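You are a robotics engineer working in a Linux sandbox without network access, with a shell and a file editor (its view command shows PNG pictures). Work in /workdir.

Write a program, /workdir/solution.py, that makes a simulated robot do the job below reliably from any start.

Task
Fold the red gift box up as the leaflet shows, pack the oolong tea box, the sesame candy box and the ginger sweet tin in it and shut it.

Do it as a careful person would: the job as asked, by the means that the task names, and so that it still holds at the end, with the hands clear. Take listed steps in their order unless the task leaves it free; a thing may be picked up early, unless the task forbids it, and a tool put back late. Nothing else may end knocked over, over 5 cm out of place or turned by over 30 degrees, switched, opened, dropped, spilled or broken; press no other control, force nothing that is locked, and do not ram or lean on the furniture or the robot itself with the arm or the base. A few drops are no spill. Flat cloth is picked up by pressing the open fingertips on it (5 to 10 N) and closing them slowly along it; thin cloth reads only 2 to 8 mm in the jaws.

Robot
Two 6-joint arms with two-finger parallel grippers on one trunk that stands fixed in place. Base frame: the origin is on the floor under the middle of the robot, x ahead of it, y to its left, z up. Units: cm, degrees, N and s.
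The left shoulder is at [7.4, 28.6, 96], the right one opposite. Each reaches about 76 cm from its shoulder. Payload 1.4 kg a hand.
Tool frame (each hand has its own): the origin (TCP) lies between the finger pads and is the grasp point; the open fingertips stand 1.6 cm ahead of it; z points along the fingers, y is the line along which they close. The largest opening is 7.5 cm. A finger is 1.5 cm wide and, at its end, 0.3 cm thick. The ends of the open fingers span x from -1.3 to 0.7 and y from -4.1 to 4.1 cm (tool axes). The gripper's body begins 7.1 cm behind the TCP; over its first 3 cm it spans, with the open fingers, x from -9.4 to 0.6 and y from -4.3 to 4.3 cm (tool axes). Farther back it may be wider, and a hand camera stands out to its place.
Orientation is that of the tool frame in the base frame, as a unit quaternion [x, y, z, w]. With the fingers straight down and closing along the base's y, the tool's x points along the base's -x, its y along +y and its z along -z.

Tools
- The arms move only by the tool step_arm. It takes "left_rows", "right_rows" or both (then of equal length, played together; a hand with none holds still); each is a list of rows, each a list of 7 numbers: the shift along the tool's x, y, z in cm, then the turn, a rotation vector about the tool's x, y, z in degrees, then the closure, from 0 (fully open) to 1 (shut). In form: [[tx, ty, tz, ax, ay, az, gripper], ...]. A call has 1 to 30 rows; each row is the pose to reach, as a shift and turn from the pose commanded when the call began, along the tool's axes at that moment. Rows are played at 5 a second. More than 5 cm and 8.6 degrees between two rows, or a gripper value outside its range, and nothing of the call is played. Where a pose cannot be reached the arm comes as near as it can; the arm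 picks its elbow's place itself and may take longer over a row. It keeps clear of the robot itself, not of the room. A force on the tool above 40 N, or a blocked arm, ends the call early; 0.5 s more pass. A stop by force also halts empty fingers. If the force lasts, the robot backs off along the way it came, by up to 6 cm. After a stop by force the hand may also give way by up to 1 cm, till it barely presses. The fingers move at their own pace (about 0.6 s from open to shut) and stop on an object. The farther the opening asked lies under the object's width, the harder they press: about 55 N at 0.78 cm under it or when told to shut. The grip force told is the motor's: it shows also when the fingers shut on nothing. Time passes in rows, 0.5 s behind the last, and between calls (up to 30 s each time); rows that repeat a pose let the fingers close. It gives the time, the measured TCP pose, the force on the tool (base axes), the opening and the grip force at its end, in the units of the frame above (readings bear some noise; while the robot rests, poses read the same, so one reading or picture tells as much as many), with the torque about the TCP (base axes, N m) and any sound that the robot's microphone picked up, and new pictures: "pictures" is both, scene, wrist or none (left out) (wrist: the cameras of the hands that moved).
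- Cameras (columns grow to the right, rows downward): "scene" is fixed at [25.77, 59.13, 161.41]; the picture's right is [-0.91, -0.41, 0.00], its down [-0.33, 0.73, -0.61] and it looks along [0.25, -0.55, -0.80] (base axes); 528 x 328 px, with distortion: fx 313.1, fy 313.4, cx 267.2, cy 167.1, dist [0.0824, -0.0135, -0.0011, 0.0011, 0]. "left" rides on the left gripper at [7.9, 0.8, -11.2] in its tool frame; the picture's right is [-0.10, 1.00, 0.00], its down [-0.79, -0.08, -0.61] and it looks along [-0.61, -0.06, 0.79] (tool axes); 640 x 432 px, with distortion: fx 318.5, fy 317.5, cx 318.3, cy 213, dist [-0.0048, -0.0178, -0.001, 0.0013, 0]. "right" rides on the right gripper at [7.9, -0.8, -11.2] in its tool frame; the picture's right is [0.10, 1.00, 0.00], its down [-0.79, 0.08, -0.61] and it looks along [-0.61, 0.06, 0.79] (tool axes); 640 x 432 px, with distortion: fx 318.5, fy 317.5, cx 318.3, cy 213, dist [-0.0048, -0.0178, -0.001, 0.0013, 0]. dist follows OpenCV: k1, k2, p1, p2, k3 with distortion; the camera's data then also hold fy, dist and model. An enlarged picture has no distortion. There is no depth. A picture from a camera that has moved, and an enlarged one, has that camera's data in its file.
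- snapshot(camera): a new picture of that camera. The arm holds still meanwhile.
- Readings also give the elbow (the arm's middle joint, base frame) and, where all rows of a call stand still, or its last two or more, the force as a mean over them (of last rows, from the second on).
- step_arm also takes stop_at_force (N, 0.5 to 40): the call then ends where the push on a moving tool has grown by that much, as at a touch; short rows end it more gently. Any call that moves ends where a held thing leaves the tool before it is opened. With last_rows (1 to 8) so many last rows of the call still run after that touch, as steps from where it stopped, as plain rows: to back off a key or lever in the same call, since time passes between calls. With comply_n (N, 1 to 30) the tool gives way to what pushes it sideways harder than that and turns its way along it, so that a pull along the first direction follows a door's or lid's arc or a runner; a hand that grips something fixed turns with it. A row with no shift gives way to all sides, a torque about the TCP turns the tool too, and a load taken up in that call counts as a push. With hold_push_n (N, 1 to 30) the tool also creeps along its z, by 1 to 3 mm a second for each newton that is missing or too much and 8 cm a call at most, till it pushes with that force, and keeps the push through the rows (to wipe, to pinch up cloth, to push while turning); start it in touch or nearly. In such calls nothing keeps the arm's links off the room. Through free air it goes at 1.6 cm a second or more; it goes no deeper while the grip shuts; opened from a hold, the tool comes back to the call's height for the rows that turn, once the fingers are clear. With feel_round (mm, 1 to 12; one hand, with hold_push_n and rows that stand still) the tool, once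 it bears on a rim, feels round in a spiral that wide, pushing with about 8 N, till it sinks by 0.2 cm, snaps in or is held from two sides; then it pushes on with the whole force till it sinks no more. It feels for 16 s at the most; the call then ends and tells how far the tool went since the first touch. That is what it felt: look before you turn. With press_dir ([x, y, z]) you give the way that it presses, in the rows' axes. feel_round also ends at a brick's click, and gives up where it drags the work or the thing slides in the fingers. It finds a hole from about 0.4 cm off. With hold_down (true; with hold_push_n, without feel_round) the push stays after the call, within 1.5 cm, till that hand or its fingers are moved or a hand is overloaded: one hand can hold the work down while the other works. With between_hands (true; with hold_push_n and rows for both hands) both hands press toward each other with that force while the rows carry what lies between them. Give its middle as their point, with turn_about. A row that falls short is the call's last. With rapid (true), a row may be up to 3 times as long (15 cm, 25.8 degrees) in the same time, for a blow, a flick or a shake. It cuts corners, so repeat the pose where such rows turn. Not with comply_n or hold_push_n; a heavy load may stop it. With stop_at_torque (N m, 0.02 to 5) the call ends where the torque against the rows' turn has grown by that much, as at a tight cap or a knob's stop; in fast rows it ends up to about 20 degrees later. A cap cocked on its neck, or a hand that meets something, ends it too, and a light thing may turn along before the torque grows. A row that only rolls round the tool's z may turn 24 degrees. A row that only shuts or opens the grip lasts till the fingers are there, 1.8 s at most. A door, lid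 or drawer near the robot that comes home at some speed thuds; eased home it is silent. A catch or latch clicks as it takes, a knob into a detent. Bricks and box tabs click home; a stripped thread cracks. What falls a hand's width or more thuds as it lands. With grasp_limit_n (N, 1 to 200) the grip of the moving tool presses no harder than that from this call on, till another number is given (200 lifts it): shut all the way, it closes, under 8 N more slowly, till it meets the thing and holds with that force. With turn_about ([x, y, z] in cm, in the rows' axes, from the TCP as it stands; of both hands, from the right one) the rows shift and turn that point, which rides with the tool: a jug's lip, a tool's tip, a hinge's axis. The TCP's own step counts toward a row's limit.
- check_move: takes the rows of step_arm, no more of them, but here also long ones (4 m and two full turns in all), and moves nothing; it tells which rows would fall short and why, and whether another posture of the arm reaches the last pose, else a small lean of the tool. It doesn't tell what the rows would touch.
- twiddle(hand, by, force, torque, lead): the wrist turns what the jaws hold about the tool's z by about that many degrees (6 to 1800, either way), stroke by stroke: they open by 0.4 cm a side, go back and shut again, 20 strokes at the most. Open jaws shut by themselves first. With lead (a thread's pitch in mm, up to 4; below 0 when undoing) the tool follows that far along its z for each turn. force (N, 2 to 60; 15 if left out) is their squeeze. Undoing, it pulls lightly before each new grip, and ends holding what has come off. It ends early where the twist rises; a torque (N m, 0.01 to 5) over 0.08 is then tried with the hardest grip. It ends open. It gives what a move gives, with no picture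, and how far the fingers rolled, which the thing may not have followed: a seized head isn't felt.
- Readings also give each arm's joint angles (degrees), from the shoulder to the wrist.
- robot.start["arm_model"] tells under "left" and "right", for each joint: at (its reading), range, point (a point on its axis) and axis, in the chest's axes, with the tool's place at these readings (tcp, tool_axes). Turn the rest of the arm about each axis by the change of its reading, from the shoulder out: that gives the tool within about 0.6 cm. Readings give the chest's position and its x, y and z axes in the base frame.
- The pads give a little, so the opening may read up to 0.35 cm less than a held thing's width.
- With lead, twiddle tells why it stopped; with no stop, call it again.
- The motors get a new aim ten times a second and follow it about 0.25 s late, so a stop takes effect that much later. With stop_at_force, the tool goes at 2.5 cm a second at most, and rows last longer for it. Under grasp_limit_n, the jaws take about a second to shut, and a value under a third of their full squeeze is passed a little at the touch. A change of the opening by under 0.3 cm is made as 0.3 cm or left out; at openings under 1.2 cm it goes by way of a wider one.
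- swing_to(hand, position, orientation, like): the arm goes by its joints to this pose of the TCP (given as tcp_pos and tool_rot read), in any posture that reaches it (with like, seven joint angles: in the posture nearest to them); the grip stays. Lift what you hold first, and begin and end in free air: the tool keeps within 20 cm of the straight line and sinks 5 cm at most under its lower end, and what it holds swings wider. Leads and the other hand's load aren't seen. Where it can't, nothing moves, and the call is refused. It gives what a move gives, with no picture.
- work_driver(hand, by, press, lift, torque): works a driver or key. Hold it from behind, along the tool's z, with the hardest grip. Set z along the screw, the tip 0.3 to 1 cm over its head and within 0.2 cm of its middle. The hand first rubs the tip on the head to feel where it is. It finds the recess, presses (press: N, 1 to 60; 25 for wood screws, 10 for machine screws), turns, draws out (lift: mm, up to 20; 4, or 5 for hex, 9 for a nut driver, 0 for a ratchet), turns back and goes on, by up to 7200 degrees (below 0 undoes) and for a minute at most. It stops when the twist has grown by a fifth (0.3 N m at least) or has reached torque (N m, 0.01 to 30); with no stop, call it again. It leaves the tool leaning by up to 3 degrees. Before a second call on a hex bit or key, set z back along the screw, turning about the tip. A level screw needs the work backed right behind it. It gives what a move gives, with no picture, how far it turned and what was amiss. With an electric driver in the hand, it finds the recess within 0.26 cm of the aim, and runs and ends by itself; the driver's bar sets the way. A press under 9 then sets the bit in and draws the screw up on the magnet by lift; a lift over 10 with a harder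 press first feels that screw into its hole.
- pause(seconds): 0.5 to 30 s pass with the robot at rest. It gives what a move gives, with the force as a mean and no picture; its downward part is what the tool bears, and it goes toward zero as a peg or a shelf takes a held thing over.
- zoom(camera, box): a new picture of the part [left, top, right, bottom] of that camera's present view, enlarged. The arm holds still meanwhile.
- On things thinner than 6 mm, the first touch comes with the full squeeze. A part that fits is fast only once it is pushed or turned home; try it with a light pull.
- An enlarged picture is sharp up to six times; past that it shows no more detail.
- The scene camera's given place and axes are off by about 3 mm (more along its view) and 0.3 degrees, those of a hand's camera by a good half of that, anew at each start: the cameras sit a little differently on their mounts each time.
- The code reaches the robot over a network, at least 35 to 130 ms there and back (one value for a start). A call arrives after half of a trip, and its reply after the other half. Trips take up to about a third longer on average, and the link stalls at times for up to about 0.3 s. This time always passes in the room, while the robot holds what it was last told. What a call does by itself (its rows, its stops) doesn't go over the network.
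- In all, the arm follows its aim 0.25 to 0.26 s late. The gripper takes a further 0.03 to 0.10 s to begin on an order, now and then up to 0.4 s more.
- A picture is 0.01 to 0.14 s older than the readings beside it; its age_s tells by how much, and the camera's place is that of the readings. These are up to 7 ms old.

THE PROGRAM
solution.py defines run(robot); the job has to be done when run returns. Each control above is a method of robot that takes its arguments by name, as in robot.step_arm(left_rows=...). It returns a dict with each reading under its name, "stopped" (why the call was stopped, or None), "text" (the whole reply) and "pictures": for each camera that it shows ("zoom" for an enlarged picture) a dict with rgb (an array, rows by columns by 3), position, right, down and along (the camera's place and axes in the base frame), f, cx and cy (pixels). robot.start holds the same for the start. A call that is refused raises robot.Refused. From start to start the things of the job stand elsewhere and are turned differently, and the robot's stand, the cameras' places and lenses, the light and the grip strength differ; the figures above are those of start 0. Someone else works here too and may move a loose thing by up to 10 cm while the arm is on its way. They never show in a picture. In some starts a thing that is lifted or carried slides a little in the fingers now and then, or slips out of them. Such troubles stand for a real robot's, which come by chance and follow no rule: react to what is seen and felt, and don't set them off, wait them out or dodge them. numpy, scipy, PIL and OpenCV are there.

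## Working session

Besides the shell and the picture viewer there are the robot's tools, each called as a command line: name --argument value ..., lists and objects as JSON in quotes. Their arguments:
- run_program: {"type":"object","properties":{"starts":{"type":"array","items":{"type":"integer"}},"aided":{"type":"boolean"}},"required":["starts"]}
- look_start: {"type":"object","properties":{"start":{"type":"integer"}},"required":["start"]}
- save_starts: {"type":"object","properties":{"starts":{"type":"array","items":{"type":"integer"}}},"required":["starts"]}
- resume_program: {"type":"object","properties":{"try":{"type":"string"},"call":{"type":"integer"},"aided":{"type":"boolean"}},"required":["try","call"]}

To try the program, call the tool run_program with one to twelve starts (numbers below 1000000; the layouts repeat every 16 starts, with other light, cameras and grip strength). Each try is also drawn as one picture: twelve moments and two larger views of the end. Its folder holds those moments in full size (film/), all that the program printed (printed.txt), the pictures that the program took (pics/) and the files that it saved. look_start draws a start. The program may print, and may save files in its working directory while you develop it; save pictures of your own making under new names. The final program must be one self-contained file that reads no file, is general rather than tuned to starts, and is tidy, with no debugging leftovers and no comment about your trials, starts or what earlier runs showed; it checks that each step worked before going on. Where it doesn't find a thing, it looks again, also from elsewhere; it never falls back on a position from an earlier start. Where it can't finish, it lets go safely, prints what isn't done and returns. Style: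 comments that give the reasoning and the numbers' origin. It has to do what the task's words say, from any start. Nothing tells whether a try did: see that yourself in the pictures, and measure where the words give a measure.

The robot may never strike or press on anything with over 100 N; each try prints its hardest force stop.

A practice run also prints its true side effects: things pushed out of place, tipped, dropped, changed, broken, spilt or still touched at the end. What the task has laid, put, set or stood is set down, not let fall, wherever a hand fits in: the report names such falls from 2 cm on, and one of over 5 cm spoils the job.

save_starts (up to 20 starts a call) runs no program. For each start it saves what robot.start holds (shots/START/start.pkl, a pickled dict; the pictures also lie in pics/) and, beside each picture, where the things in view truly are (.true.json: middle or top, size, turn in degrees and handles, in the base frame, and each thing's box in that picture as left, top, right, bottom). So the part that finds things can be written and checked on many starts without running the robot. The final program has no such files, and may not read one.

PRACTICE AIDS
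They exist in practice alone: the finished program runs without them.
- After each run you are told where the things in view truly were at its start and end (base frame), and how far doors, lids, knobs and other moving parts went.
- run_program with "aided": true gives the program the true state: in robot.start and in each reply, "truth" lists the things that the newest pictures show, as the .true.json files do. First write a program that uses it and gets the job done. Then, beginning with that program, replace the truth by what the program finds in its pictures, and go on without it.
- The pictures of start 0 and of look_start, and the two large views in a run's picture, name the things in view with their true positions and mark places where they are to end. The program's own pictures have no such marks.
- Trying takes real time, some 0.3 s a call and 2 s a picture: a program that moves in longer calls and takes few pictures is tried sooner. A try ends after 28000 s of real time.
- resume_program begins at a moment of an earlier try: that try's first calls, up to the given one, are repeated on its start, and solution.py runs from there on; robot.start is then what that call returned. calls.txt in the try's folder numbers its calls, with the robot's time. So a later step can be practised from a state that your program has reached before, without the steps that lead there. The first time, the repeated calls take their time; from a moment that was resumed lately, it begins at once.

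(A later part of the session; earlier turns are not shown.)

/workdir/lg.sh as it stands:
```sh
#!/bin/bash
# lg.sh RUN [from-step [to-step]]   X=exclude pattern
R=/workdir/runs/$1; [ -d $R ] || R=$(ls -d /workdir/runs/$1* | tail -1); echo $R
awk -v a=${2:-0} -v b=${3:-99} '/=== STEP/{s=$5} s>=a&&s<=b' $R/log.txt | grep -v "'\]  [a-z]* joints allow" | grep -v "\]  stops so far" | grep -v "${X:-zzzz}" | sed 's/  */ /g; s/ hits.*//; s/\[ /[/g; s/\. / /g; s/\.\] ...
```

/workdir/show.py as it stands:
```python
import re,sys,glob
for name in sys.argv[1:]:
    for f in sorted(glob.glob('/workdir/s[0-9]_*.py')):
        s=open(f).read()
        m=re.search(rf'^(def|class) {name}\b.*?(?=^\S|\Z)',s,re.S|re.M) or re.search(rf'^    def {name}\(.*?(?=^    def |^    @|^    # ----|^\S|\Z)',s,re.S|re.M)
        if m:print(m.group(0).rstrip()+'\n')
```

```bash
cd /workdir && N=150 W=170 X="zzzz" ./lg.sh 091_start130 6 7 | sed -n 12,130p; ls runs/091_start133 | head -30; cat pic.py
```

```text
562  go lift_side:1962 l tip [-18.3 -2.5 5.4] goal [-19.1 -2.3 5.4] F [-3.3 2 2.7] w 7.49 g 0
563  go lift_side:1962 l tip [-17.1 -2.6 5.7] goal [-18.7 -2.4 5.9] F [-4.4 5 0.7] w 7.49 g 0
564  go lift_side:1962 l tip [-16.9 -2.6 5.8] goal [-18.2 -2.4 6.2] F [-4.3 2.6 -0.6] w 7.49 g 1
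565  go lift_side:1962 l tip [-16.8 -2.5 5.8] goal [-17.7 -2.4 6.5] F [-3.2 1.9 0.9] w 7.49 g 0
566  go lift_side:1962 l tip [-16.5 -2.5 6.3] goal [-17.2 -2.4 6.8] F [-3.8 2.3 0.8] w 7.49 g 0
567  go lift_side:1962 l tip [-16.1 -2.5 6.6] goal [-16.6 -2.4 7 ] F [-2.6 0.7 0.8] w 7.49 g 0
569  go lift_side:1968 l tip [-22.2 -2.2 9.2] goal [-22.3 -2 9.7] F [0.7 -0.8 -0.9] w 7.49 g 0
572  see lift_side:1969 [42.3 11.5 -90.3] err [0 -0 -0.3] Lfrontear=97(88) Louter=0(0) Lwalltop=3(13) Linner=23(11)
573  go raise_side:2016 l tip [-26.3 -1.7 2.6] goal [-27 -2.3 1.9] F [-0.2 0.1 -0.3] w 0.00 g 33
575  see raise_side:2016 [42.3 11.8 -90.5] err [0 0.3 -0.5] Lfrontear=97(88) Lwalltop=3(13) Linner=23(11)
576  go raise_side:2017 l tip [-24.7 -2 1.5] goal [-24.6 -2 1.7] F [-2.3 1.9 -0.7] w 0.00 g 34
577  go raise_side:2017 l tip [-23 -2.1 1.4] goal [-22.9 -2 1.3] F [-0.8 1.1 -0.3] w 0.00 g 33
578  go raise_side:2018 l tip [-21.7 -2 3 ] goal [-21.5 -2 2.6] F [-1.4 0.1 0.5] w 0.00 g 34
579  go raise_side:2018 l tip [-20.3 -1.9 3 ] goal [-20.7 -2 2.7] F [-3.4 2 -2.2] w 0.00 g 33
580  go raise_side:2018 l tip [-19.9 -1.9 3 ] goal [-19.9 -2 2.6] F [-4.8 1.8 -0.1] w 0.00 g 34
581  go raise_side:2018 l tip [-18.5 -2.2 2.3] goal [-19.2 -2 2.4] F [-1.9 2 -0.2] w 0.00 g 33
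582  go raise_side:2018 l tip [-18.2 -2.2 3.4] goal [-18.9 -2 3.4] F [-3.3 3.5 -1.1] w 0.00 g 33
583  go raise_side:2018 l tip [-18.2 -2.1 4.4] goal [-18.3 -2 4.5] F [-3.1 1.9 -1.8] w 0.00 g 33
584  go raise_side:2018 l tip [-17.8 -2 5.4] goal [-17.7 -2 5.6] F [-4.1 1.9 -3.2] w 0.00 g 34
585  go raise_side:2018 l tip [-16.9 -2 6.5] goal [-16.8 -2 6.6] F [-4.1 2.6 -3.1] w 0.00 g 33
586  go raise_side:2018 l tip [-16 -2 7.2] goal [-15.9 -2 7.4] F [-3.8 2.6 -0.5] w 0.00 g 33
587  go raise_side:2018 l tip [-15.1 -2 7.9] goal [-14.8 -2 8.1] F [-4 1.8 -0.4] w 0.00 g 33
588  go raise_side:2018 l tip [-14 -1.9 8.6] goal [-13.6 -2 8.6] F [-3 1.4 -1.8] w 0.00 g 33
592  see raise_side:2020 [42.3 11.6 -90.3] err [0 0.1 -0.3] Lfrontear=97(88) Louter=58(57) Lwalltop=9(21) Linner=28(17)
593  go raise_side:2024 l tip [-15.5 -1.3 7.7] goal [-16.2 -1.1 7.4] F [-1.2 0.7 -1.5] w 5.97 g 0
594  go raise_side:2025 l tip [-15.1 -1.2 7.8] goal [-15.5 -1.1 7.7] F [-2.7 2.4 -0.6] w 6.27 g 0
595  go raise_side:2025 l tip [-14.2 -1.2 8 ] goal [-14.2 -1 8 ] F [-3.7 3.9 -0.3] w 6.67 g 0
596  go raise_side:2025 l tip [-12.8 -1.1 8.1] goal [-12.8 -1 8.1] F [-1.6 1.3 1.9] w 7.16 g 0
597  go raise_side:2025 l tip [-11.7 -1.1 7.8] goal [-11.3 -0.9 8 ] F [-2.8 0.9 1.3] w 7.42 g 0
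598  go roll_side:2072 l tip [-11.1 -1.2 7.7] goal [-10.2 -1.2 8.1] F [-4.1 1.4 2.4] w 5.74 g 0
599  go roll_side:2072 l tip [-10.6 -1 7.5] goal [-10.1 -0.9 7.6] F [-2.6 -0.5 3.3] w 6.01 g 0
600  go roll_side:2072 l tip [-9.7 -0.7 7.1] goal [-9.7 -0.7 7.2] F [-2.7 -0.4 2.7] w 5.71 g 0
601  go roll_side:2072 l tip [-9 -0.5 6.7] goal [-9.3 -0.6 6.8] F [-0.8 1.3 1.7] w 5.12 g 0
602  go roll_side:2072 l tip [-8.9 -0.3 6.3] goal [-8.8 -0.5 6.4] F [0.2 -1 2.5] w 4.42 g 0
603  go roll_side:2072 l tip [-9.2 -0.4 5.8] goal [-8.8 -0.3 5.8] F [-0.9 0.6 1.3] w 4.42 g 0
604  go roll_side:2072 l tip [-8.7 0.2 5.8] goal [-8.9 -0.2 5.2] F [-0 0.8 3.2] w 4.12 g 0
605  go roll_side:2072 l tip [-8.8 0.6 5.2] goal [-9.1 -0 4.6] F [0.2 -2.1 4.4] w 3.73 g 0
606  go close_hem:2090 l tip [-8.8 1.3 4.2] goal [-8.9 0.8 3.6] F [-0.6 -3.2 4.8] w 3.17 g 2
607  go close_hem:2090 l tip [-8.8 1.4 4.1] goal [-8.9 0.8 3.6] F [-1.4 -2.1 4.1] w 3.17 g 2
608  ! close_hem:2090 ['l'] stopped in row 2 (left hand): the held thing left the tool; the commanded pose is now the measured one stopped in row 2 (left hand): the held 
609  go close_hem:2090 l tip [-9.4 1.7 4 ] goal [-9.5 1.4 3.2] F [-2.1 0.2 0 ] w 1.82 g 40
610  go close_hem:2090 l tip [-9.2 1.8 3.8] goal [-9.5 1.4 3.2] F [-6.4 -10.1 15.7] w 1.82 g 39
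611  go close_hem:2094 l tip [-9.4 1.9 3.9] goal [-9.9 1.4 3.1] F [-2.1 -4.5 9.9] w 1.82 g 24
612  go close_hem:2097 l tip [-9.5 1.8 3.8] goal [-9.9 1.4 2.9] F [-1.5 -4.1 9.4] w 1.88 g 6
613  go close_hem:2094 l tip [-9.4 2 4 ] goal [-9.9 1.4 3.1] F [-1.9 -3.8 4.3] w 1.72 g 31
614  go close_hem:2097 l tip [-9.6 1.9 3.8] goal [-9.9 1.4 2.9] F [-0.6 -4.4 9.3] w 1.82 g 6
615  go close_hem:2094 l tip [-9.5 2 3.9] goal [-9.9 1.4 3.1] F [-3.4 -3.9 5.1] w 1.45 g 54
616  go close_hem:2097 l tip [-9.6 1.9 3.7] goal [-9.9 1.4 2.9] F [-1.1 -3.4 5.8] w 1.55 g 6
617  go close_hem:2094 l tip [-9.8 2.1 3.9] goal [-9.9 1.4 3.1] F [-1.3 -4.5 2.2] w 0.86 g 41
618  go close_hem:2097 l tip [-9.8 2 3.7] goal [-9.9 1.4 2.9] F [-0.2 -4.2 11 ] w 0.86 g 41
619  go close_hem:2094 l tip [-9.9 2.1 3.9] goal [-9.9 1.4 3.1] F [-0.9 -3.2 5.1] w 0.86 g 42
620  go close_hem:2097 l tip [-9.8 2 3.7] goal [-9.9 1.4 2.9] F [-2.3 -3.8 10 ] w 0.86 g 41
621  go close_hem:2094 l tip [-9.9 2.1 3.9] goal [-9.9 1.4 3.1] F [-1 -3.4 3.5] w 0.86 g 41
622  go close_hem:2097 l tip [-9.9 2 3.7] goal [-9.9 1.4 2.9] F [-0.6 -3.4 9.5] w 0.86 g 41
623  go close_hem:2094 l tip [-9.9 2.1 3.9] goal [-9.9 1.4 3.1] F [-1 -5.6 3.1] w 0.86 g 41
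624  go close_hem:2097 l tip [-9.9 2 3.7] goal [-9.9 1.4 2.9] F [-0.3 -3.9 9.9] w 0.86 g 41
625  go close_hem:2094 l tip [-10 2.1 3.9] goal [-9.9 1.4 3.1] F [-1 -3.7 4 ] w 0.86 g 40
626  go close_hem:2097 l tip [-9.9 2 3.7] goal [-9.9 1.4 2.9] F [-2.1 -5.4 10.4] w 0.86 g 41
627  go close_hem:2094 l tip [-9.9 2.1 3.9] goal [-9.9 1.4 3.1] F [-1.5 -3.6 4.3] w 0.86 g 41
628  go close_hem:2097 l tip [-9.9 2.1 3.7] goal [-9.9 1.4 2.9] F [-0.5 -3.7 10.4] w 0.86 g 41
629  go close_hem:2094 l tip [-9.9 2.1 3.9] goal [-9.9 1.4 3.1] F [-1 -2.7 4.2] w 0.86 g 42
630  go close_hem:2097 l tip [-9.9 2.1 3.7] goal [-9.9 1.4 2.9] F [-1.4 -5.7 10.2] w 0.86 g 41
631  go close_hem:2094 l tip [-9.9 2.2 3.9] goal [-9.9 1.4 3.1] F [-0.4 -4.9 4 ] w 0.86 g 41
632  go close_hem:2097 l tip [-9.8 2 3.7] goal [-9.9 1.4 2.9] F [-1.1 -4.3 9.6] w 0.86 g 41
633  go close_hem:2094 l tip [-9.8 2.1 3.9] goal [-9.9 1.4 3.1] F [-1.9 -1.7 3.7] w 0.86 g 42
634  go close_hem:2097 l tip [-9.9 2.1 3.7] goal [-9.9 1.4 2.9] F [-1.5 -4.2 9 ] w 0.86 g 41
635  go close_hem:2094 l tip [-9.9 2.1 3.9] goal [-9.9 1.4 3.1] F [0.1 -2.4 4.6] w 0.86 g 41
636  go close_hem:2097 l tip [-9.9 2.1 3.7] goal [-9.9 1.4 2.9] F [-1.4 -3.6 9.6] w 0.86 g 41
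637  go close_hem:2094 l tip [-9.8 2.1 3.9] goal [-9.9 1.4 3.1] F [-1.8 -3.2 4.6] w 0.86 g 40
638  go close_hem:2097 l tip [-9.9 2.1 3.7] goal [-9.9 1.4 2.9] F [-0.6 -4.2 9.7] w 0.86 g 41
639  go close_hem:2094 l tip [-9.8 2.2 3.9] goal [-9.9 1.4 3.1] F [-1.7 -4.1 3.4] w 0.86 g 41
640  go close_hem:2097 l tip [-9.8 2 3.7] goal [-9.9 1.4 2.9] F [-1 -4.8 9.4] w 0.86 g 41
641  go close_hem:2094 l tip [-9.8 2.2 3.9] goal [-9.9 1.4 3.1] F [-1 -2.5 2.3] w 0.86 g 42
642  go close_hem:2097 l tip [-9.8 2 3.7] goal [-9.9 1.4 2.9] F [-0.8 -3.9 8.9] w 0.86 g 41
643  go close_hem:2094 l tip [-9.9 2.2 3.9] goal [-9.9 1.4 3.1] F [-0.6 -4.3 4.2] w 0.86 g 41
644  go close_hem:2097 l tip [-9.8 2.1 3.7] goal [-9.9 1.4 2.9] F [-0.4 -2.9 10.2] w 0.86 g 41
645  go close_hem:2094 l tip [-9.7 2.1 3.9] goal [-9.9 1.4 3.1] F [-1.9 -1.6 3.4] w 0.86 g 41
646  go close_hem:2097 l tip [-9.8 2.1 3.7] goal [-9.9 1.4 2.9] F [-0.7 -4 10.4] w 0.86 g 42
647  go click_side:2114 l tip [-9.9 2 3.4] goal [-9.9 1.4 1.8] F [-2.2 -10.8 25.3] w 0.86 g 41
648  go click_side:2114 l tip [-9.9 1.8 3 ] goal [-9.9 1.4 1.8] F [-2.5 -11.4 27.2] w 0.86 g 40
649  ! click_side:2114 ['l'] stopped in row 7 (left hand): the force on the tool passed its limit at 40 N (the readings are from after the stop); the commanded pose is no
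650  go click_side:2114 l tip [-9.8 2.4 3.8] goal [-9.9 1.4 1.8] F [-0.8 -0.8 5.2] w 0.86 g 42
651  go click_side:2123 l tip [-9.8 2.4 3.7] goal [-10 1.4 2.7] F [-0.6 -4.8 11.1] w 0.86 g 42
652  go end_wall:2174 l tip [-9.8 2.4 3.8] goal [-9.8 2.1 4.1] F [-0.4 -0 4.3] w 0.86 g 41
653  go end_wall:2174 l tip [-9.7 2.1 3.6] goal [-9.8 2.1 4.1] F [-0.3 -0 1.5] w 7.49 g 0
654  go end_wall:2174 l tip [-9.8 -2.3 10 ] goal [-9.8 -2.2 11 ] F [-0.4 2 -1.3] w 7.49 g 0
657  see end_wall:2175 [42.8 11.4 -92.1] err [-0.1 0.1 -0.1] Lbackear=93(89) Lfrontear=97(88) Louter=54(52) Lwalltop=13(53) Linner=102(63)
658  go regrasp_side:2056 l tip [-14.4 -1.3 9.3] goal [-14.3 -0.8 11 ] F [0.8 -0.6 2 ] w 4.98 g 0
660  see regrasp_side:2056 [42.8 11.4 -91.9] err [-0.1 0.1 0.1] Lbackear=93(89) Lfrontear=97(88) Lwalltop=13(53) Linner=102(63)
661  go regrasp_side:2057 l tip [-14.2 -1.2 6.3] goal [-14 -0.8 7.1] F [0.1 -0.7 0 ] w 5.68 g 0
662  go regrasp_side:2057 l tip [-13.6 -1.4 6.1] goal [-13.1 -0.9 5.8] F [-7.8 -4.4 12.2] w 3.60 g 0
663  go regrasp_side:2057 l tip [-13 -0.3 6.4] goal [-12.1 -0.8 6.2] F [-6.9 -4 11.1] w 3.56 g 0
664  go regrasp_side:2057 l tip [-12.7 -0.2 6.5] goal [-10.9 -0.6 6.2] F [-10 -5.9 15.2] w 3.56 g 0
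665  go regrasp_side:2057 l tip [-11.4 0.8 6.8] goal [-9.8 -0.4 6.1] F [-12 -7.9 18.8] w 3.20 g 0
666  go regrasp_side:2057 l tip [-10.5 1.2 6.9] goal [-8.7 -0.3 5.8] F [-11.5 -6.1 19.2] w 3.17 g 0
667  go roll_side:2072 l tip [-10.4 1.2 6.7] goal [-8.9 -0.2 5.2] F [-13.7 -10.3 26.3] w 3.96 g 0
668  ! roll_side:2072 ['l'] stopped in row 2 (left hand): the force on the tool passed its limit at 42 N (the readings are from after the stop); the commanded pose is now
669  go roll_side:2072 l tip [-10.3 1.9 7.5] goal [-9.1 -0 4.6] F [-0.5 -1.6 3.3] w 3.70 g 0
670  go attempt:1454 l tip [-10.1 1.9 7.6] goal [-10.3 1.5 7.9] F [-0.4 1.5 0.9] w 3.66 g 0
671  go attempt:1454 l tip [-10.5 1.9 7.7] goal [-10.3 1.5 7.9] F [-1.3 1.1 1.3] w 7.46 g 0
672  go attempt:1454 l tip [-10.2 -3.5 13.5] goal [-10.2 -3 14.5] F [0.3 0.4 -1.6] w 7.46 g 0
674  see attempt:1455 [43.9 10 -94.6] err [-0.1 0.2 0.4] Lfrontear=97(88) Lwalltop=13(56) Linner=102(62)
675  go end_wall:2174 l tip [-11.1 -6 13.1] goal [-11.5 -5.6 13.8] F [0.6 -0.3 0.4] w 7.46 g 0
676  go end_wall:2174 l tip [-11.1 -6 13.1] goal [-11.5 -5.6 13.8] F [0.2 0.3 -0.5] w 7.46 g 0
677  go end_wall:2174 l tip [-11.4 -10.2 19.7] goal [-11.3 -9.9 20.6] F [-0.4 1 -0.9] w 7.46 g 0
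680  see end_wall:2175 [43.9 10 -94.4] err [-0.1 0.2 -0.5] Lfrontear=97(88) Louter=54(52) Lwalltop=13(56) Linner=103(62)
681  go regrasp_side:2056 l tip [-13.7 -1.7 9 ] goal [-14.2 -0.6 10.9] F [1.8 -3.7 0.7] w 5.15 g 0
684  see regrasp_side:2056 [43.9 10 -94.2] err [0 0.1 -0.2] Lfrontear=97(88) Lwalltop=13(56) Linner=103(62)
685  go regrasp_side:2057 l tip [-13.6 -1.2 6.1] goal [-14 -0.7 7 ] F [-1.2 1.9 1.5] w 5.78 g 0
686  go regrasp_side:2057 l tip [-13.1 -1.3 6.3] goal [-13.1 -0.9 5.8] F [-6 -2.2 9.1] w 3.46 g 1
687  go regrasp_side:2057 l tip [-13 -1.3 6.4] goal [-12.1 -0.7 6.1] F [-8.1 -7.2 14.8] w 3.43 g 0
688  go regrasp_side:2057 l tip [-12.3 -0.1 6.6] goal [-11 -0.6 6.2] F [-10.2 -12.4 19.1] w 3.40 g 0
689  go regrasp_side:2057 l tip [-11.7 0.6 6.9] goal [-9.8 -0.4 6 ] F [-9.5 -8.3 17.3] w 3.37 g 0
690  go regrasp_side:2057 l tip [-10.9 0.8 7 ] goal [-8.7 -0.3 5.7] F [-12.2 -12.8 25.2] w 3.00 g 0
691  go roll_side:2072 l tip [-7.4 3.1 7.1] goal [-9.1 -0 4.6] F [-2.6 0.2 12.7] w 3.80 g 0
692  go end_wall:2174 l tip [-6.7 3.4 8 ] goal [-7.4 2.7 7.4] F [0.6 1.4 0.7] w 3.80 g 0
693  go end_wall:2174 l tip [-6.7 3.3 7.9] goal [-7.4 2.7 7.4] F [0.4 1.6 0.7] w 7.49 g 0
694  go end_wall:2174 l tip [-7.5 -2.3 13 ] goal [-7.8 -2.1 13.8] F [-0 1.6 -0.7] w 7.49 g 0
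697  see end_wall:2175 [44.4 9.5 -95.4] err [0 0.2 -0.4] Lfrontear=97(88) Louter=54(52) Lwalltop=13(55) Linner=104(63)
calls.txt
film
film.png
log.txt
pics
printed.txt
rec.pkl
solution.py
step0.pkl
step1.pkl
step2.pkl
step3.pkl
step4.pkl
"""pic.py RUN cols width t0:t1[:cam] ... | n numbers: pictures of the records with those call numbers"""
import sys,pickle,glob,os,numpy as np,cv2
def run_dir(r):return sorted(glob.glob(f'/workdir/runs/{r}*'))[-1] if not os.path.isdir(f'/workdir/runs/{r}') else f'/workdir/runs/{r}'
def records(r):
    d=run_dir(r);f=open(d+'/rec.pkl','rb');R=[]
    while f.peek(1):R.append(pickle.load(f))
    if not os.path.exists(d+'/hash.pkl'):pickle.dump({int(cv2.imread(p).sum(dtype=np.int64)):p for p in glob.glob(d+'/pics/*.png')},open(d+'/hash.pkl','wb'))
    H=pickle.load(open(d+'/hash.pkl','rb'))
    for x in R:
        x['run']=os.path.basename(d)
        for v in x['views']:v['file']=H.get(v['hash'])
    return R
def mosaic(ims,cols,w):
    h=int(w*.66);W=np.zeros((h*((len(ims)+cols-1)//cols),w*cols,3),np.uint8)
    for i,(t,im) in enumerate(ims):
        k=min(w/im.shape[1],h/im.shape[0]);im=cv2.resize(im,None,fx=k,fy=k,interpolation=cv2.INTER_AREA if k<1 else cv2.INTER_CUBIC)[:h,:w].copy();cv2.putText(im,t,(3,13),0,.45,(255,255,0),1)
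        W[h*(i//cols):h*(i//cols)+im.shape[0],w*(i%cols):w*(i%cols)+im.shape[1]]=im
    cv2.imwrite('/workdir/v.png',W)
if __name__=='__main__':
    ims=[]
    for a in sys.argv[3:]:
        if not a[0].isdigit() or '_' in a:R=records(a);continue
        n,_,k=a.partition('.');x=min(R,key=lambda x:abs(x['n']-int(n)))
        ims+=[(f"{x['run'][4:]} {x['n']}",cv2.imread(v['file'])) for i,v in enumerate(x['views']) if k=='' or i==int(k)]
    mosaic(ims,int(sys.argv[1]),int(sys.argv[2]))
```

```bash
cd /workdir && cat lg.sh; for d in runs/089_start* runs/091_start*; do echo -n "$d: "; grep -E "go (close_hem|click_side)" $d/log.txt | awk '{printf "%s%s/%s ", substr($3,3,1), $(NF-2), $NF}' | cut -c1-420; echo; done
```

```text
#!/bin/bash
# lg.sh RUN [from-step [to-step]]   X=exclude pattern
R=/workdir/runs/$1; [ -d $R ] || R=$(ls -d /workdir/runs/$1* | tail -1); echo $R
awk -v a=${2:-0} -v b=${3:-99} '/=== STEP/{s=$5} s>=a&&s<=b' $R/log.txt | grep -v "'\]  [a-z]* joints allow" | grep -v "\]  stops so far" | grep -v "${X:-zzzz}" | sed 's/  */ /g; s/ hits.*//; s/\[ /[/g; s/\. / /g; s/\.\]/]/g' | awk '{$2="";print}' | cut -c1-${W:-170} | head -${N:-120}
runs/089_start116: 3.19/3 3.19/2 2.24/11 2.21/9 1.43/21 1.46/5 0.84/28 0.95/5 0.92/4 0.92/4 0.95/5 0.95/4 0.92/4 0.95/4 4.03/0 4.03/0 3.28/1 3.28/1 2.02/12 2.02/11 1.82/21 1.88/4 1.74/28 1.79/5 0.90/30 0.95/5 0.95/4 0.95/4 0.95/3 0.95/4 0.95/5 3.98/0 3.98/0 

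runs/089_start117: 3.30/3 3.30/2 2.10/7 2.10/6 1.45/19 1.45/6 0.85/30 0.95/6 0.95/4 0.93/3 0.95/4 0.95/4 0.95/4 4.05/0 4.05/0 3.12/2 3.15/3 2.25/3 2.00/3 0.95/22 1.00/6 0.85/30 0.90/5 0.90/4 0.90/5 0.93/5 0.93/5 0.93/5 0.95/7 4.05/0 4.05/0 

runs/089_start118: 3.21/3 3.21/2 2.11/2 2.13/4 1.27/18 1.30/5 0.82/33 0.94/5 0.93/5 0.92/3 0.94/5 0.94/5 0.94/6 0.93/6 4.04/0 4.04/0 3.31/1 3.31/1 2.11/9 2.10/8 2.02/21 2.07/6 1.92/30 1.99/6 1.80/43 1.88/6 1.74/38 1.81/6 1.63/35 1.69/6 1.40/55 1.45/6 0.85/48 0.94/6 0.94/4 0.94/4 0.94/4 0.94/4 0.96/6 3.96/0 3.96/0 

runs/089_start119: 3.15/2 3.15/2 2.13/2 2.17/4 1.99/22 2.03/6 1.85/29 1.93/6 1.75/42 1.82/6 1.61/37 1.65/6 1.40/40 1.47/6 0.88/29 0.88/29 0.88/29 0.88/29 0.88/29 0.88/29 0.88/29 0.88/29 0.88/29 0.88/29 0.88/29 0.88/29 0.88/30 0.88/28 0.88/30 0.88/29 0.88/29 0.88/28 0.88/29 0.88/29 0.88/30 0.88/29 0.88/29 0.88/29 0.88/28 0.88/29 0.88/29 0.88/29 0.88/30 0.91/30 0.91/30 0.88/30 3.99/0 3.99/0 3.15/2 3.15/2 1.99/4 1.99/4 0.98/23 1.01/5 0.84

runs/089_start120: 3.18/2 3.18/3 2.10/3 2.13/3 1.15/20 1.19/5 0.84/31 0.91/6 0.91/5 0.91/4 0.94/4 0.94/5 0.94/6 0.94/6 4.03/0 4.03/0 3.29/2 3.29/1 2.20/6 2.13/2 1.89/24 1.96/6 1.78/28 1.85/6 1.57/41 1.65/5 0.84/49 0.94/6 0.94/4 0.94/4 0.94/4 0.94/4 0.94/6 3.95/0 3.95/0 

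runs/089_start121: 3.19/3 3.22/3 2.02/8 2.02/7 1.32/22 1.37/6 0.84/31 0.95/5 0.92/4 0.90/2 0.92/4 0.92/4 0.95/5 4.03/0 4.03/0 3.30/3 3.30/2 2.10/7 2.10/6 1.99/24 2.04/6 1.88/28 1.93/6 1.79/34 1.88/6 1.62/45 1.68/6 1.51/39 1.57/6 1.29/47 1.34/6 0.84/54 0.95/6 0.95/5 0.95/5 0.92/4 0.92/4 0.95/5 4.03/0 4.03/0 

runs/089_start122: 3.28/2 3.28/3 2.10/8 2.10/9 1.48/21 1.48/6 0.84/33 0.95/6 0.92/4 0.92/3 0.95/4 0.95/4 0.95/4 4.03/0 4.03/0 3.30/2 3.30/2 2.02/5 2.02/4 1.06/18 1.04/4 0.84/32 0.90/5 0.90/5 0.90/5 0.92/5 0.92/6 0.92/6 0.95/6 4.03/0 4.03/0 

runs/089_start123: 3.15/2 3.15/3 2.13/2 2.13/4 1.40/19 1.40/4 0.84/29 0.94/5 0.94/4 0.91/3 0.94/5 0.94/4 0.94/4 4.03/0 4.03/0 3.18/2 3.18/1 1.93/7 2.10/1 1.08/19 1.08/6 0.84/31 0.91/6 0.91/5 0.91/5 0.91/5 0.94/6 0.94/6 0.94/7 4.06/0 4.06/0 

runs/089_start124: 3.31/4 3.31/3 2.07/7 2.09/8 1.98/22 2.02/6 1.89/30 1.96/6 1.82/37 1.91/6 1.73/44 1.82/6 1.66/38 1.73/6 1.36/44 1.43/5 0.87/33 0.87/33 0.87/33 0.87/32 0.87/33 0.87/33 0.87/33 0.87/32 0.87/33 0.87/33 0.87/34 0.87/33 0.87/33 0.87/32 0.87/32 0.87/32 0.87/33 0.87/32 0.87/33 0.87/32 0.87/33 0.87/32 0.87/33 0.87/32 0.87/32 0.87/33 0.90/34 0.90/34 0.92/34 0.90/33 3.98/0 3.98/0 3.17/2 3.17/3 2.02/49 1.84/38 1.79/26 1.91/5 1.6

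runs/089_start125: 3.13/3 3.13/3 2.08/10 2.08/10 1.97/24 2.02/5 1.86/29 1.92/6 1.78/46 1.86/5 1.70/50 1.78/6 1.54/45 1.62/5 1.40/45 1.49/6 1.05/37 1.08/5 0.84/50 0.95/5 0.95/4 0.95/4 0.95/4 0.95/4 0.97/4 3.97/0 3.97/0 3.16/1 3.16/1 2.11/8 2.08/6 1.16/22 1.16/4 0.84/27 0.92/5 0.92/4 0.92/5 0.92/5 0.92/5 0.92/5 0.92/6 0.95/6 4.05/0 4.05/0 

runs/089_start126: 3.31/2 3.31/2 2.21/13 2.21/13 2.06/20 2.11/6 1.92/31 1.99/6 1.78/38 1.88/6 1.60/35 1.66/6 0.85/41 0.85/41 0.85/41 0.85/42 0.85/42 0.85/42 0.85/42 0.85/41 0.85/42 0.85/42 0.85/41 0.85/41 0.85/42 0.85/41 0.85/42 0.85/42 0.85/42 0.85/41 0.85/42 0.85/41 0.85/41 0.85/42 0.85/41 0.85/42 0.85/41 0.85/41 0.85/42 0.85/42 0.85/42 0.87/42 0.96/4 0.96/3 0.96/3 3.96/0 3.96/0 3.30/2 3.30/1 2.22/13 2.21/12 2.13/22 2.29/6 0.87/32 0.

runs/089_start127: 3.18/2 3.22/3 2.06/5 2.10/7 1.96/22 2.03/5 1.93/31 1.99/6 1.85/36 1.93/6 1.78/36 1.89/6 1.75/36 1.82/7 1.65/54 1.75/6 1.44/50 1.50/5 0.84/44 0.94/5 0.94/5 0.94/4 0.94/4 0.94/4 0.94/4 4.03/0 4.03/0 3.15/1 3.15/2 1.85/38 1.82/37 1.82/27 1.89/5 1.71/32 1.78/6 1.65/36 1.71/5 1.50/42 1.57/6 1.36/43 1.44/5 0.88/39 0.88/38 0.88/38 0.88/38 0.88/38 0.88/38 0.88/38 0.88/38 0.88/38 0.88/38 0.88/38 0.88/38 0.88/38 0.88/39 0.88/3

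runs/091_start129: 3.22/3 3.22/3 2.00/6 2.00/6 1.16/19 1.22/5 0.84/32 0.90/6 0.90/5 0.90/5 0.93/6 0.93/6 0.93/6 0.93/6 4.03/0 4.03/0 3.22/2 3.22/2 2.20/9 2.15/6 1.36/20 1.39/5 0.84/31 0.93/6 0.90/5 0.90/5 0.90/5 0.93/5 0.93/6 0.93/6 0.96/6 3.97/0 3.97/0 

runs/091_start130: 3.20/3 3.20/4 2.08/18 2.18/7 1.42/20 1.42/6 0.82/34 0.92/6 0.92/5 0.92/3 0.92/5 0.92/5 0.96/6 0.92/5 4.03/0 4.03/0 3.17/2 3.17/2 1.82/40 1.82/39 1.82/24 1.88/6 1.72/31 1.82/6 1.45/54 1.55/6 0.86/41 0.86/41 0.86/42 0.86/41 0.86/41 0.86/41 0.86/41 0.86/41 0.86/40 0.86/41 0.86/41 0.86/41 0.86/42 0.86/41 0.86/41 0.86/41 0.86/42 0.86/41 0.86/41 0.86/41 0.86/40 0.86/41 0.86/41 0.86/41 0.86/42 0.86/41 0.86/41 0.86/41 0.86/4

runs/091_start131: 3.16/2 3.16/2 2.18/11 2.15/9 1.44/20 1.48/5 0.86/29 0.97/6 0.97/4 0.94/2 0.94/3 0.94/3 0.94/4 0.94/4 3.94/0 3.94/0 3.20/2 3.20/2 1.83/38 1.83/37 1.83/27 1.91/5 1.72/28 1.79/6 1.52/36 1.60/6 0.86/44 0.94/5 0.94/4 0.94/3 0.94/3 0.94/3 0.97/4 3.98/0 3.98/0 

runs/091_start132: 3.37/4 3.37/4 2.09/11 2.07/10 1.94/24 2.01/5 1.87/28 1.94/6 1.79/38 1.85/5 1.72/42 1.79/6 1.62/46 1.68/5 1.50/51 1.56/6 0.95/32 0.87/28 0.87/28 0.87/27 0.87/28 0.87/28 0.87/28 0.87/28 0.87/28 0.87/28 0.87/28 0.87/27 0.87/28 0.87/28 0.87/28 0.87/28 0.87/28 0.87/27 0.87/27 0.87/28 0.87/28 0.87/27 0.87/27 0.87/28 0.87/28 0.88/27 0.88/28 0.90/29 0.90/29 0.88/28 4.00/0 4.00/0 3.33/2 3.33/2 1.80/35 2.14/2 1.90/22 1.97/6 1.

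runs/091_start133: 3.21/3 3.21/3 2.13/9 2.10/7 1.50/20 1.53/6 0.90/29 1.02/5 1.02/4 0.87/29 0.87/30 0.87/30 0.87/31 0.87/30 0.87/30 0.87/31 0.87/31 0.87/31 

runs/091_start134: 3.18/2 3.21/3 2.16/6 2.19/6 1.65/20 1.65/5 0.96/29 1.05/5 0.81/43 0.81/43 0.81/44 0.81/43 0.81/43 0.81/43 0.81/44 0.81/43 0.81/44 0.81/43 0.81/43 0.81/44 0.81/43 0.81/43 0.81/43 0.81/43 0.81/44 0.81/43 0.81/43 0.81/43 0.81/44 0.81/43 0.81/43 0.81/43 0.81/43 0.81/44 0.81/43 0.81/43 0.81/43 0.81/43 0.81/43 0.81/43 0.81/44 0.81/43 0.93/4 0.90/4 

runs/091_start135: 3.22/3 3.22/3 2.11/6 2.13/8 2.00/24 2.05/6 1.87/32 1.95/6 1.74/44 1.85/7 1.64/36 1.72/6 1.43/38 1.51/6 0.86/29 0.86/29 0.86/29 0.86/29 0.86/29 0.86/29 0.86/28 0.86/29 0.86/29 0.86/29 0.86/28 0.86/29 0.86/29 0.86/29 0.86/29 0.86/29 0.86/29 0.86/29 0.86/29 0.86/29 0.86/29 0.86/28 0.86/29 0.86/29 0.86/29 0.86/28 0.86/29 0.86/30 0.91/30 0.91/31 0.88/30 3.98/0 3.98/0 3.20/2 3.20/2 2.21/8 2.21/9 2.08/24 2.21/5 1.92/30 2.03

runs/091_start136: 3.21/3 3.20/2 1.95/5 1.92/4 0.88/25 0.94/4 0.94/5 0.94/5 0.94/4 0.94/4 0.94/5 4.04/0 4.04/0 3.22/2 3.22/1 2.05/4 2.07/4 1.01/22 1.03/5 0.85/29 0.91/5 0.91/5 0.91/5 0.91/6 0.92/6 0.94/6 0.94/6 0.96/6 3.96/0 3.96/0 

runs/091_start137: 3.33/2 3.33/2 2.08/5 2.08/5 1.12/22 1.09/5 0.83/31 0.91/6 0.91/5 0.91/5 0.94/5 0.94/5 0.94/6 0.94/6 4.03/0 4.03/0 3.22/2 3.20/2 2.00/7 1.98/7 1.04/20 1.04/4 0.83/30 0.91/5 0.91/4 0.91/4 0.91/5 0.94/6 0.94/6 0.96/6 3.95/0 3.95/0 

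runs/091_start138: 3.13/3 3.13/3 2.12/3 2.12/3 1.94/22 1.98/7 1.84/31 1.91/6 1.76/37 1.84/6 1.69/38 1.76/7 1.62/39 1.69/6 1.48/58 1.55/6 1.33/52 1.40/6 0.83/58 0.94/6 0.94/4 0.94/4 0.94/4 0.94/4 0.94/4 3.96/0 3.96/0 3.13/2 3.13/1 2.09/11 2.09/11 1.98/21 2.02/6 1.84/30 1.91/6 1.76/37 1.84/6 1.69/38 1.76/7 1.58/41 1.69/7 1.40/48 1.48/6 0.86/58 0.94/5 0.94/4 0.94/4 0.94/4 0.94/3 0.97/5 3.96/0 3.96/0 

runs/091_start139: 3.33/4 3.37/5 2.07/3 2.14/6 1.97/22 2.01/6 1.90/31 1.94/6 1.77/36 1.87/6 1.67/35 1.73/6 1.53/36 1.60/6 0.85/53 0.95/5 0.95/4 0.95/4 0.95/4 0.92/4 0.95/5 3.94/0 3.94/0 3.20/1 3.20/1 2.11/2 2.11/1 0.88/21 0.95/6 0.92/4 0.92/3 0.92/4 0.95/5 0.95/5 0.95/5 4.05/0 4.05/0 

runs/091_start140: 3.24/4 3.24/3 2.17/8 2.17/9 2.01/26 2.08/5 1.93/29 1.99/6 1.76/40 1.83/6 1.68/37 1.76/6 1.53/34 1.59/6 0.85/37 0.85/37 0.85/38 0.85/37 0.85/37 0.85/37 0.85/37 0.85/37 0.85/37 0.85/37 0.85/37 0.85/36 0.85/37 0.85/37 0.85/36 0.85/37 0.85/37 0.85/37 0.85/37 0.85/38 0.85/37 0.85/37 0.85/37 0.85/38 0.85/37 0.85/37 0.85/37 0.85/37 0.96/3 0.94/3 0.94/3 3.94/0 3.94/0 3.15/2 3.15/2 2.15/2 2.13/2 0.97/21 0.84/27 0.82/33 0.92/6
```

```bash
cd /workdir && grep -n "" runs/091_start134/calls.txt | awk -F: '$1>325 && $1<345' | cut -c1-150; grep -n "close_hem" runs/091_start134/log.txt | sed -n 7,12p | cut -c1-150; python3 show.py on_hem Goal | head -80; sed -n '/def play/,/^    def [a-z_]*(/p' s4_bot.py
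```

```text
326:326 545.5 s zoom
327:327 545.6 s snapshot
328:328 545.8 s snapshot
329:329 545.9 s snapshot
330:330 547.7 s step_arm
331:331 549.0 s step_arm
332:332 549.8 s step_arm
333:333 550.6 s step_arm
334:334 551.5 s step_arm
335:335 552.3 s step_arm
336:336 553.1 s step_arm
337:337 554.0 s step_arm
338:338 554.8 s step_arm
339:339 555.6 s step_arm
340:340 556.5 s step_arm
341:341 557.3 s step_arm
342:342 558.2 s step_arm
343:343 559.1 s step_arm
344:344 559.9 s step_arm
351: 449  691.4     go close_hem:2094 r tip [9.9 1.6 4.4] goal [9.9 1.4 3.1] F [ 3.7 -2.4 -0.1] w 0.96 g 29
352: 450  694.4     go close_hem:2097 r tip [10.   1.5  4.3] goal [9.9 1.4 2.9] F [ 2.1 -3.4  6.6] w 1.05 g 5
353: 451  696.6     go close_hem:2094 r tip [10.   1.6  4.4] goal [9.9 1.4 3.1] F [-0.2 -1.2  0.7] w 0.81 g 43
354: 452  699.7     go close_hem:2097 r tip [10.1  1.5  4.2] goal [9.9 1.4 2.9] F [ 2.7 -3.7  7.2] w 0.81 g 43
355: 453  701.9     go close_hem:2094 r tip [9.9 1.5 4.4] goal [9.9 1.4 3.1] F [ 3.8 -3.3 -0.7] w 0.81 g 44
356: 454  705.0     go close_hem:2097 r tip [10.1  1.5  4.2] goal [9.9 1.4 2.9] F [ 2.6 -3.2  7. ] w 0.81 g 43
def on_hem(b, hand, x, y, z, width, press=0, lean=38):
    """Jaws astride the side wall; with their tips 2.7 cm up, the root of the fingers bears on its top."""
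    goal = b.at((END[hand] * x, y, z), rot_x(lean) @ aimed(0, 0, 270), closure_for(width), force=(0, 0, -press))
    goal.on = vec(.6, 0, -6)
    return goal

class Goal:
    """Where the TCP truly is to be, the closure, and the force to be applied at tool point `on`.

    A raw goal is sent as it is, without any correction for the arm's errors.
    """

    def __init__(self, p, R, closure=None, force=None, on=TIP, raw=False):
        self.p, self.R, self.closure = np.array(p, float), R, closure
        self.force, self.on, self.raw = force, on, raw

    def shifted(self, by):
        return Goal(self.p + by, self.R, self.closure, self.force, self.on)

    def play(self, rows, **options):
        """Send up to 30 of the rows; gives how many of them were played."""
        call, poses, source, last = {h: [] for h in rows}, {h: [] for h in rows}, [], dict(self.command)
        for i, row in enumerate(zip(*rows.values())):
            count = max(steps(last[h], r, 4.9, 8.5) for h, r in zip(rows, row))
            if i and len(source) + count > 30:
                break
            source += [i] * count
            for h, (p, R, closure) in zip(rows, row):
                p0, R0 = self.command[h]
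                poses[h] += between(last[h], (p, R), count)
                call[h] += [[*map(float, R0.T @ (p1 - p0)), *map(float, to_vector(R0.T @ R1)), float(closure)]
                            for p1, R1 in poses[h][-count:]]
                last[h] = p, R
        self.now = self.robot.step_arm(**{h + '_rows': call[h] for h in rows}, **options)
        # A call ends at a stop, or at the first row that is out of reach.
        unreached = re.findall(r'(left|right) hand out of reach(.*)', self.now['text'])
        ended = re.search(r'row (\d+)', self.now['stopped'] or ' '.join(text for _, text in unreached))
        row = min(int(ended.group(1)), len(source)) - 1 if ended else -1
        done = source[row] + 1
        self.command = {**self.command, **{h: poses[h][row] for h in rows}}
        for h, text in unreached:
            short = re.search(r'short by ([\d.]+) cm and ([\d.]+) deg', text)
            self.command[h] = nearer(self.command[h], self.reading(h), *map(float, short.groups() if short else (99, 99)))
        if self.now['stopped']:     # any stop makes the measured poses the commanded ones, for both hands
            self.command = {h: self.reading(h) for h in END}
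        self.closure.update({h: rows[h][done - 1][2] for h in rows})
        return done

    def go(self, goals, speed=3., turn=8., **options):
```

```bash
cd /workdir && N=140 W=190 X="zzzz" ./lg.sh 091_start137 11 12 | head -120
```

```text
/workdir/runs/091_start137
727  === STEP 11 pack ginger sweet tin real 2107
730  go find_item:2515 r tip [30.9 9 24.5] goal [30.6 7.8 24.5] F [-1.9 1.2 1.6] w 7.49 g 0
733  go pick:2536 r tip [28.8 4.9 8.8] goal [27.9 3.6 9 ] F [-2.2 0.9 0 ] w 6.60 g 0
734  item shift:2531 ginger True [33.6 -12.5 74.4 0 ] moved [0.6 0.5 -0 0 ] ([33.0, -12.0, 75.3], 50.0, 0)
735  go pick:2542 r tip [25.8 6.4 4.1] goal [25.5 6.4 4.1] F [2.3 -0.5 -0.4] w 6.60 g 0
736  item shift:2531 ginger True [33.3 -12.8 74.9 0 ] moved [-0.3 -0.3 0.6 0 ] ([33.0, -12.0, 75.3], 50.0, 0)
737  go pick:2550 r tip [25.6 6.5 4.2] goal [25.7 6.5 4.2] F [1.4 -1 0.1] w 6.60 g 0
738  go pick:2550 r tip [24.8 6.8 2.5] goal [24.8 7 2.4] F [2.1 0.2 2 ] w 6.60 g 0
739  go pick:2550 r tip [24.4 7.1 1.6] goal [24.8 7 1.4] F [-0.3 -1 1.8] w 6.60 g 0
740  go pick:2552 r tip [24.6 7 1.5] goal [24.8 7 1.4] F [0.2 0.4 3 ] w 5.33 g 12
741  go pick:2561 r tip [26.9 5.9 6.2] goal [26.8 5.9 6.4] F [2.3 -1.3 0.3] w 2.47 g 0
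742  go bring_in:2645 r tip [27.1 6 6.6] goal [27 5.8 6.7] F [0.6 -0.7 -0.4] w 0.91 g 0
743  go bring_in:2645 r tip [27.1 5.9 6.6] goal [27 5.8 6.7] F [-0.4 0.2 -0.3] w 7.46 g 0
744  go bring_in:2645 r tip [28.5 5.1 14.7] goal [28.5 5.1 15 ] F [-0.2 0.3 -1.3] w 7.46 g 0
747  go pick:2536 r tip [28.6 5 9.1] goal [27.9 3.6 9 ] F [-0.4 1 0.4] w 6.76 g 0
748  item shift:2531 ginger True [33.7 -12.2 74 0 ] moved [0.7 0.8 -0.4 0 ] ([32.9, -11.7, 75.3], 48.0, 0)
749  go pick:2542 r tip [25.3 6.4 3.8] goal [25.2 6.4 3.7] F [1.8 -0.6 1.2] w 6.76 g 0
750  item shift:2531 ginger True [33.5 -12.3 74.4 0 ] moved [-0.2 -0.1 0.4 0 ] ([32.9, -11.7, 75.3], 48.0, 0)
751  go pick:2550 r tip [25.1 6.6 3.7] goal [25.2 6.4 3.7] F [0.6 -0.4 1.4] w 6.76 g 0
752  go pick:2550 r tip [24.5 6.8 1.8] goal [24.3 6.9 1.9] F [1.9 -0.9 1.5] w 6.76 g 0
753  go pick:2550 r tip [24.2 6.8 0.8] goal [24.3 6.9 0.9] F [1.7 -0 1.1] w 6.76 g 0
754  go pick:2552 r tip [23.9 7 0.9] goal [24.3 6.9 0.9] F [0.5 -0 0.1] w 5.28 g 11
755  go pick:2561 r tip [26.2 5.9 5.4] goal [26.3 5.8 5.9] F [1.4 0.3 -1.9] w 5.33 g 11
756  go set_down:2579 r tip [5.5 -0.8 11.4] goal [4.3 -2.4 11.7] F [5 -0.3 -0.2] w 0.00 g 33
758  see set_down:2579 [40.6 12.1 -121.9] err [0.1 -0.2 -0.2] tuckflap=61(58) Lwalltop=89(80)
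759  item set_down:2583 ginger False [37 7.7 84.9 -121.9] moved [0 0 0 0] ([31.8, -14.1, 76.9], 25.0, 90)
760  go bring_in:2645 r tip [5.5 -0.7 11.5] goal [5.5 -0.8 11.9] F [-3.3 0.6 0 ] w 0.00 g 33
761  go bring_in:2645 r tip [7.2 -0.9 19.7] goal [7.2 -1.1 20.1] F [1 -0.9 -0.7] w 0.00 g 33
762  go look_in:2606 r tip [4.9 -0.8 12.5] goal [3.9 -2.7 12.7] F [-2.3 -0.7 -0.2] w 7.46 g 0
764  see look_in:2606 [40.6 12 -121.9] err [0.1 -0.2 -0.1] lid=-24(-21) tuckflap=62(58) Lwalltop=89(80)
766  item lies_in_box:2621 ginger True [37.3 14.4 74.3 -121.9] moved [1 6 0 0] ([31.8, -14.1, 76.9], 25.0, 90)
766  === STEP 12 check_packing [<<run_path>.Item object at 0x7ff25cae9940>, <<run_path>.Item object at 0x7ff25cac2e90>, <<run_path>.Item object at 0x7ff25cac2fd0>] real 2149
767  go look_in:2606 r tip [2.2 -0.8 12.5] goal [1.5 -2.6 13 ] F [-6.7 0.8 1.2] w 7.46 g 0
769  see look_in:2606 [40.6 12.1 -121.8] err [0.1 -0.2 -0.1] lid=-24(-21) tuckflap=62(58) Lwalltop=89(80)
771  item lies_in_box:2621 oolong True [43.4 9.7 74.3 -124.6] moved [-0.2 -1.6 0 -2.8] ([43.0, 11.6, 75.4], 55.0, 180)
772  go look_in:2606 r tip [2.3 -0.9 12.4] goal [1.5 -2.6 13 ] F [1.4 0 0.2] w 7.46 g 0
774  see look_in:2606 [40.6 12 -121.8] err [0.1 -0.2 -0 ] lid=-24(-21) tuckflap=62(58) Lwalltop=89(80)
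776  item lies_in_box:2621 sesame True [39.6 16.3 74.3 -121.1] moved [-0.9 0.4 0 0.7] ([38.5, 17.0, 75.2], 59.0, 0)
```

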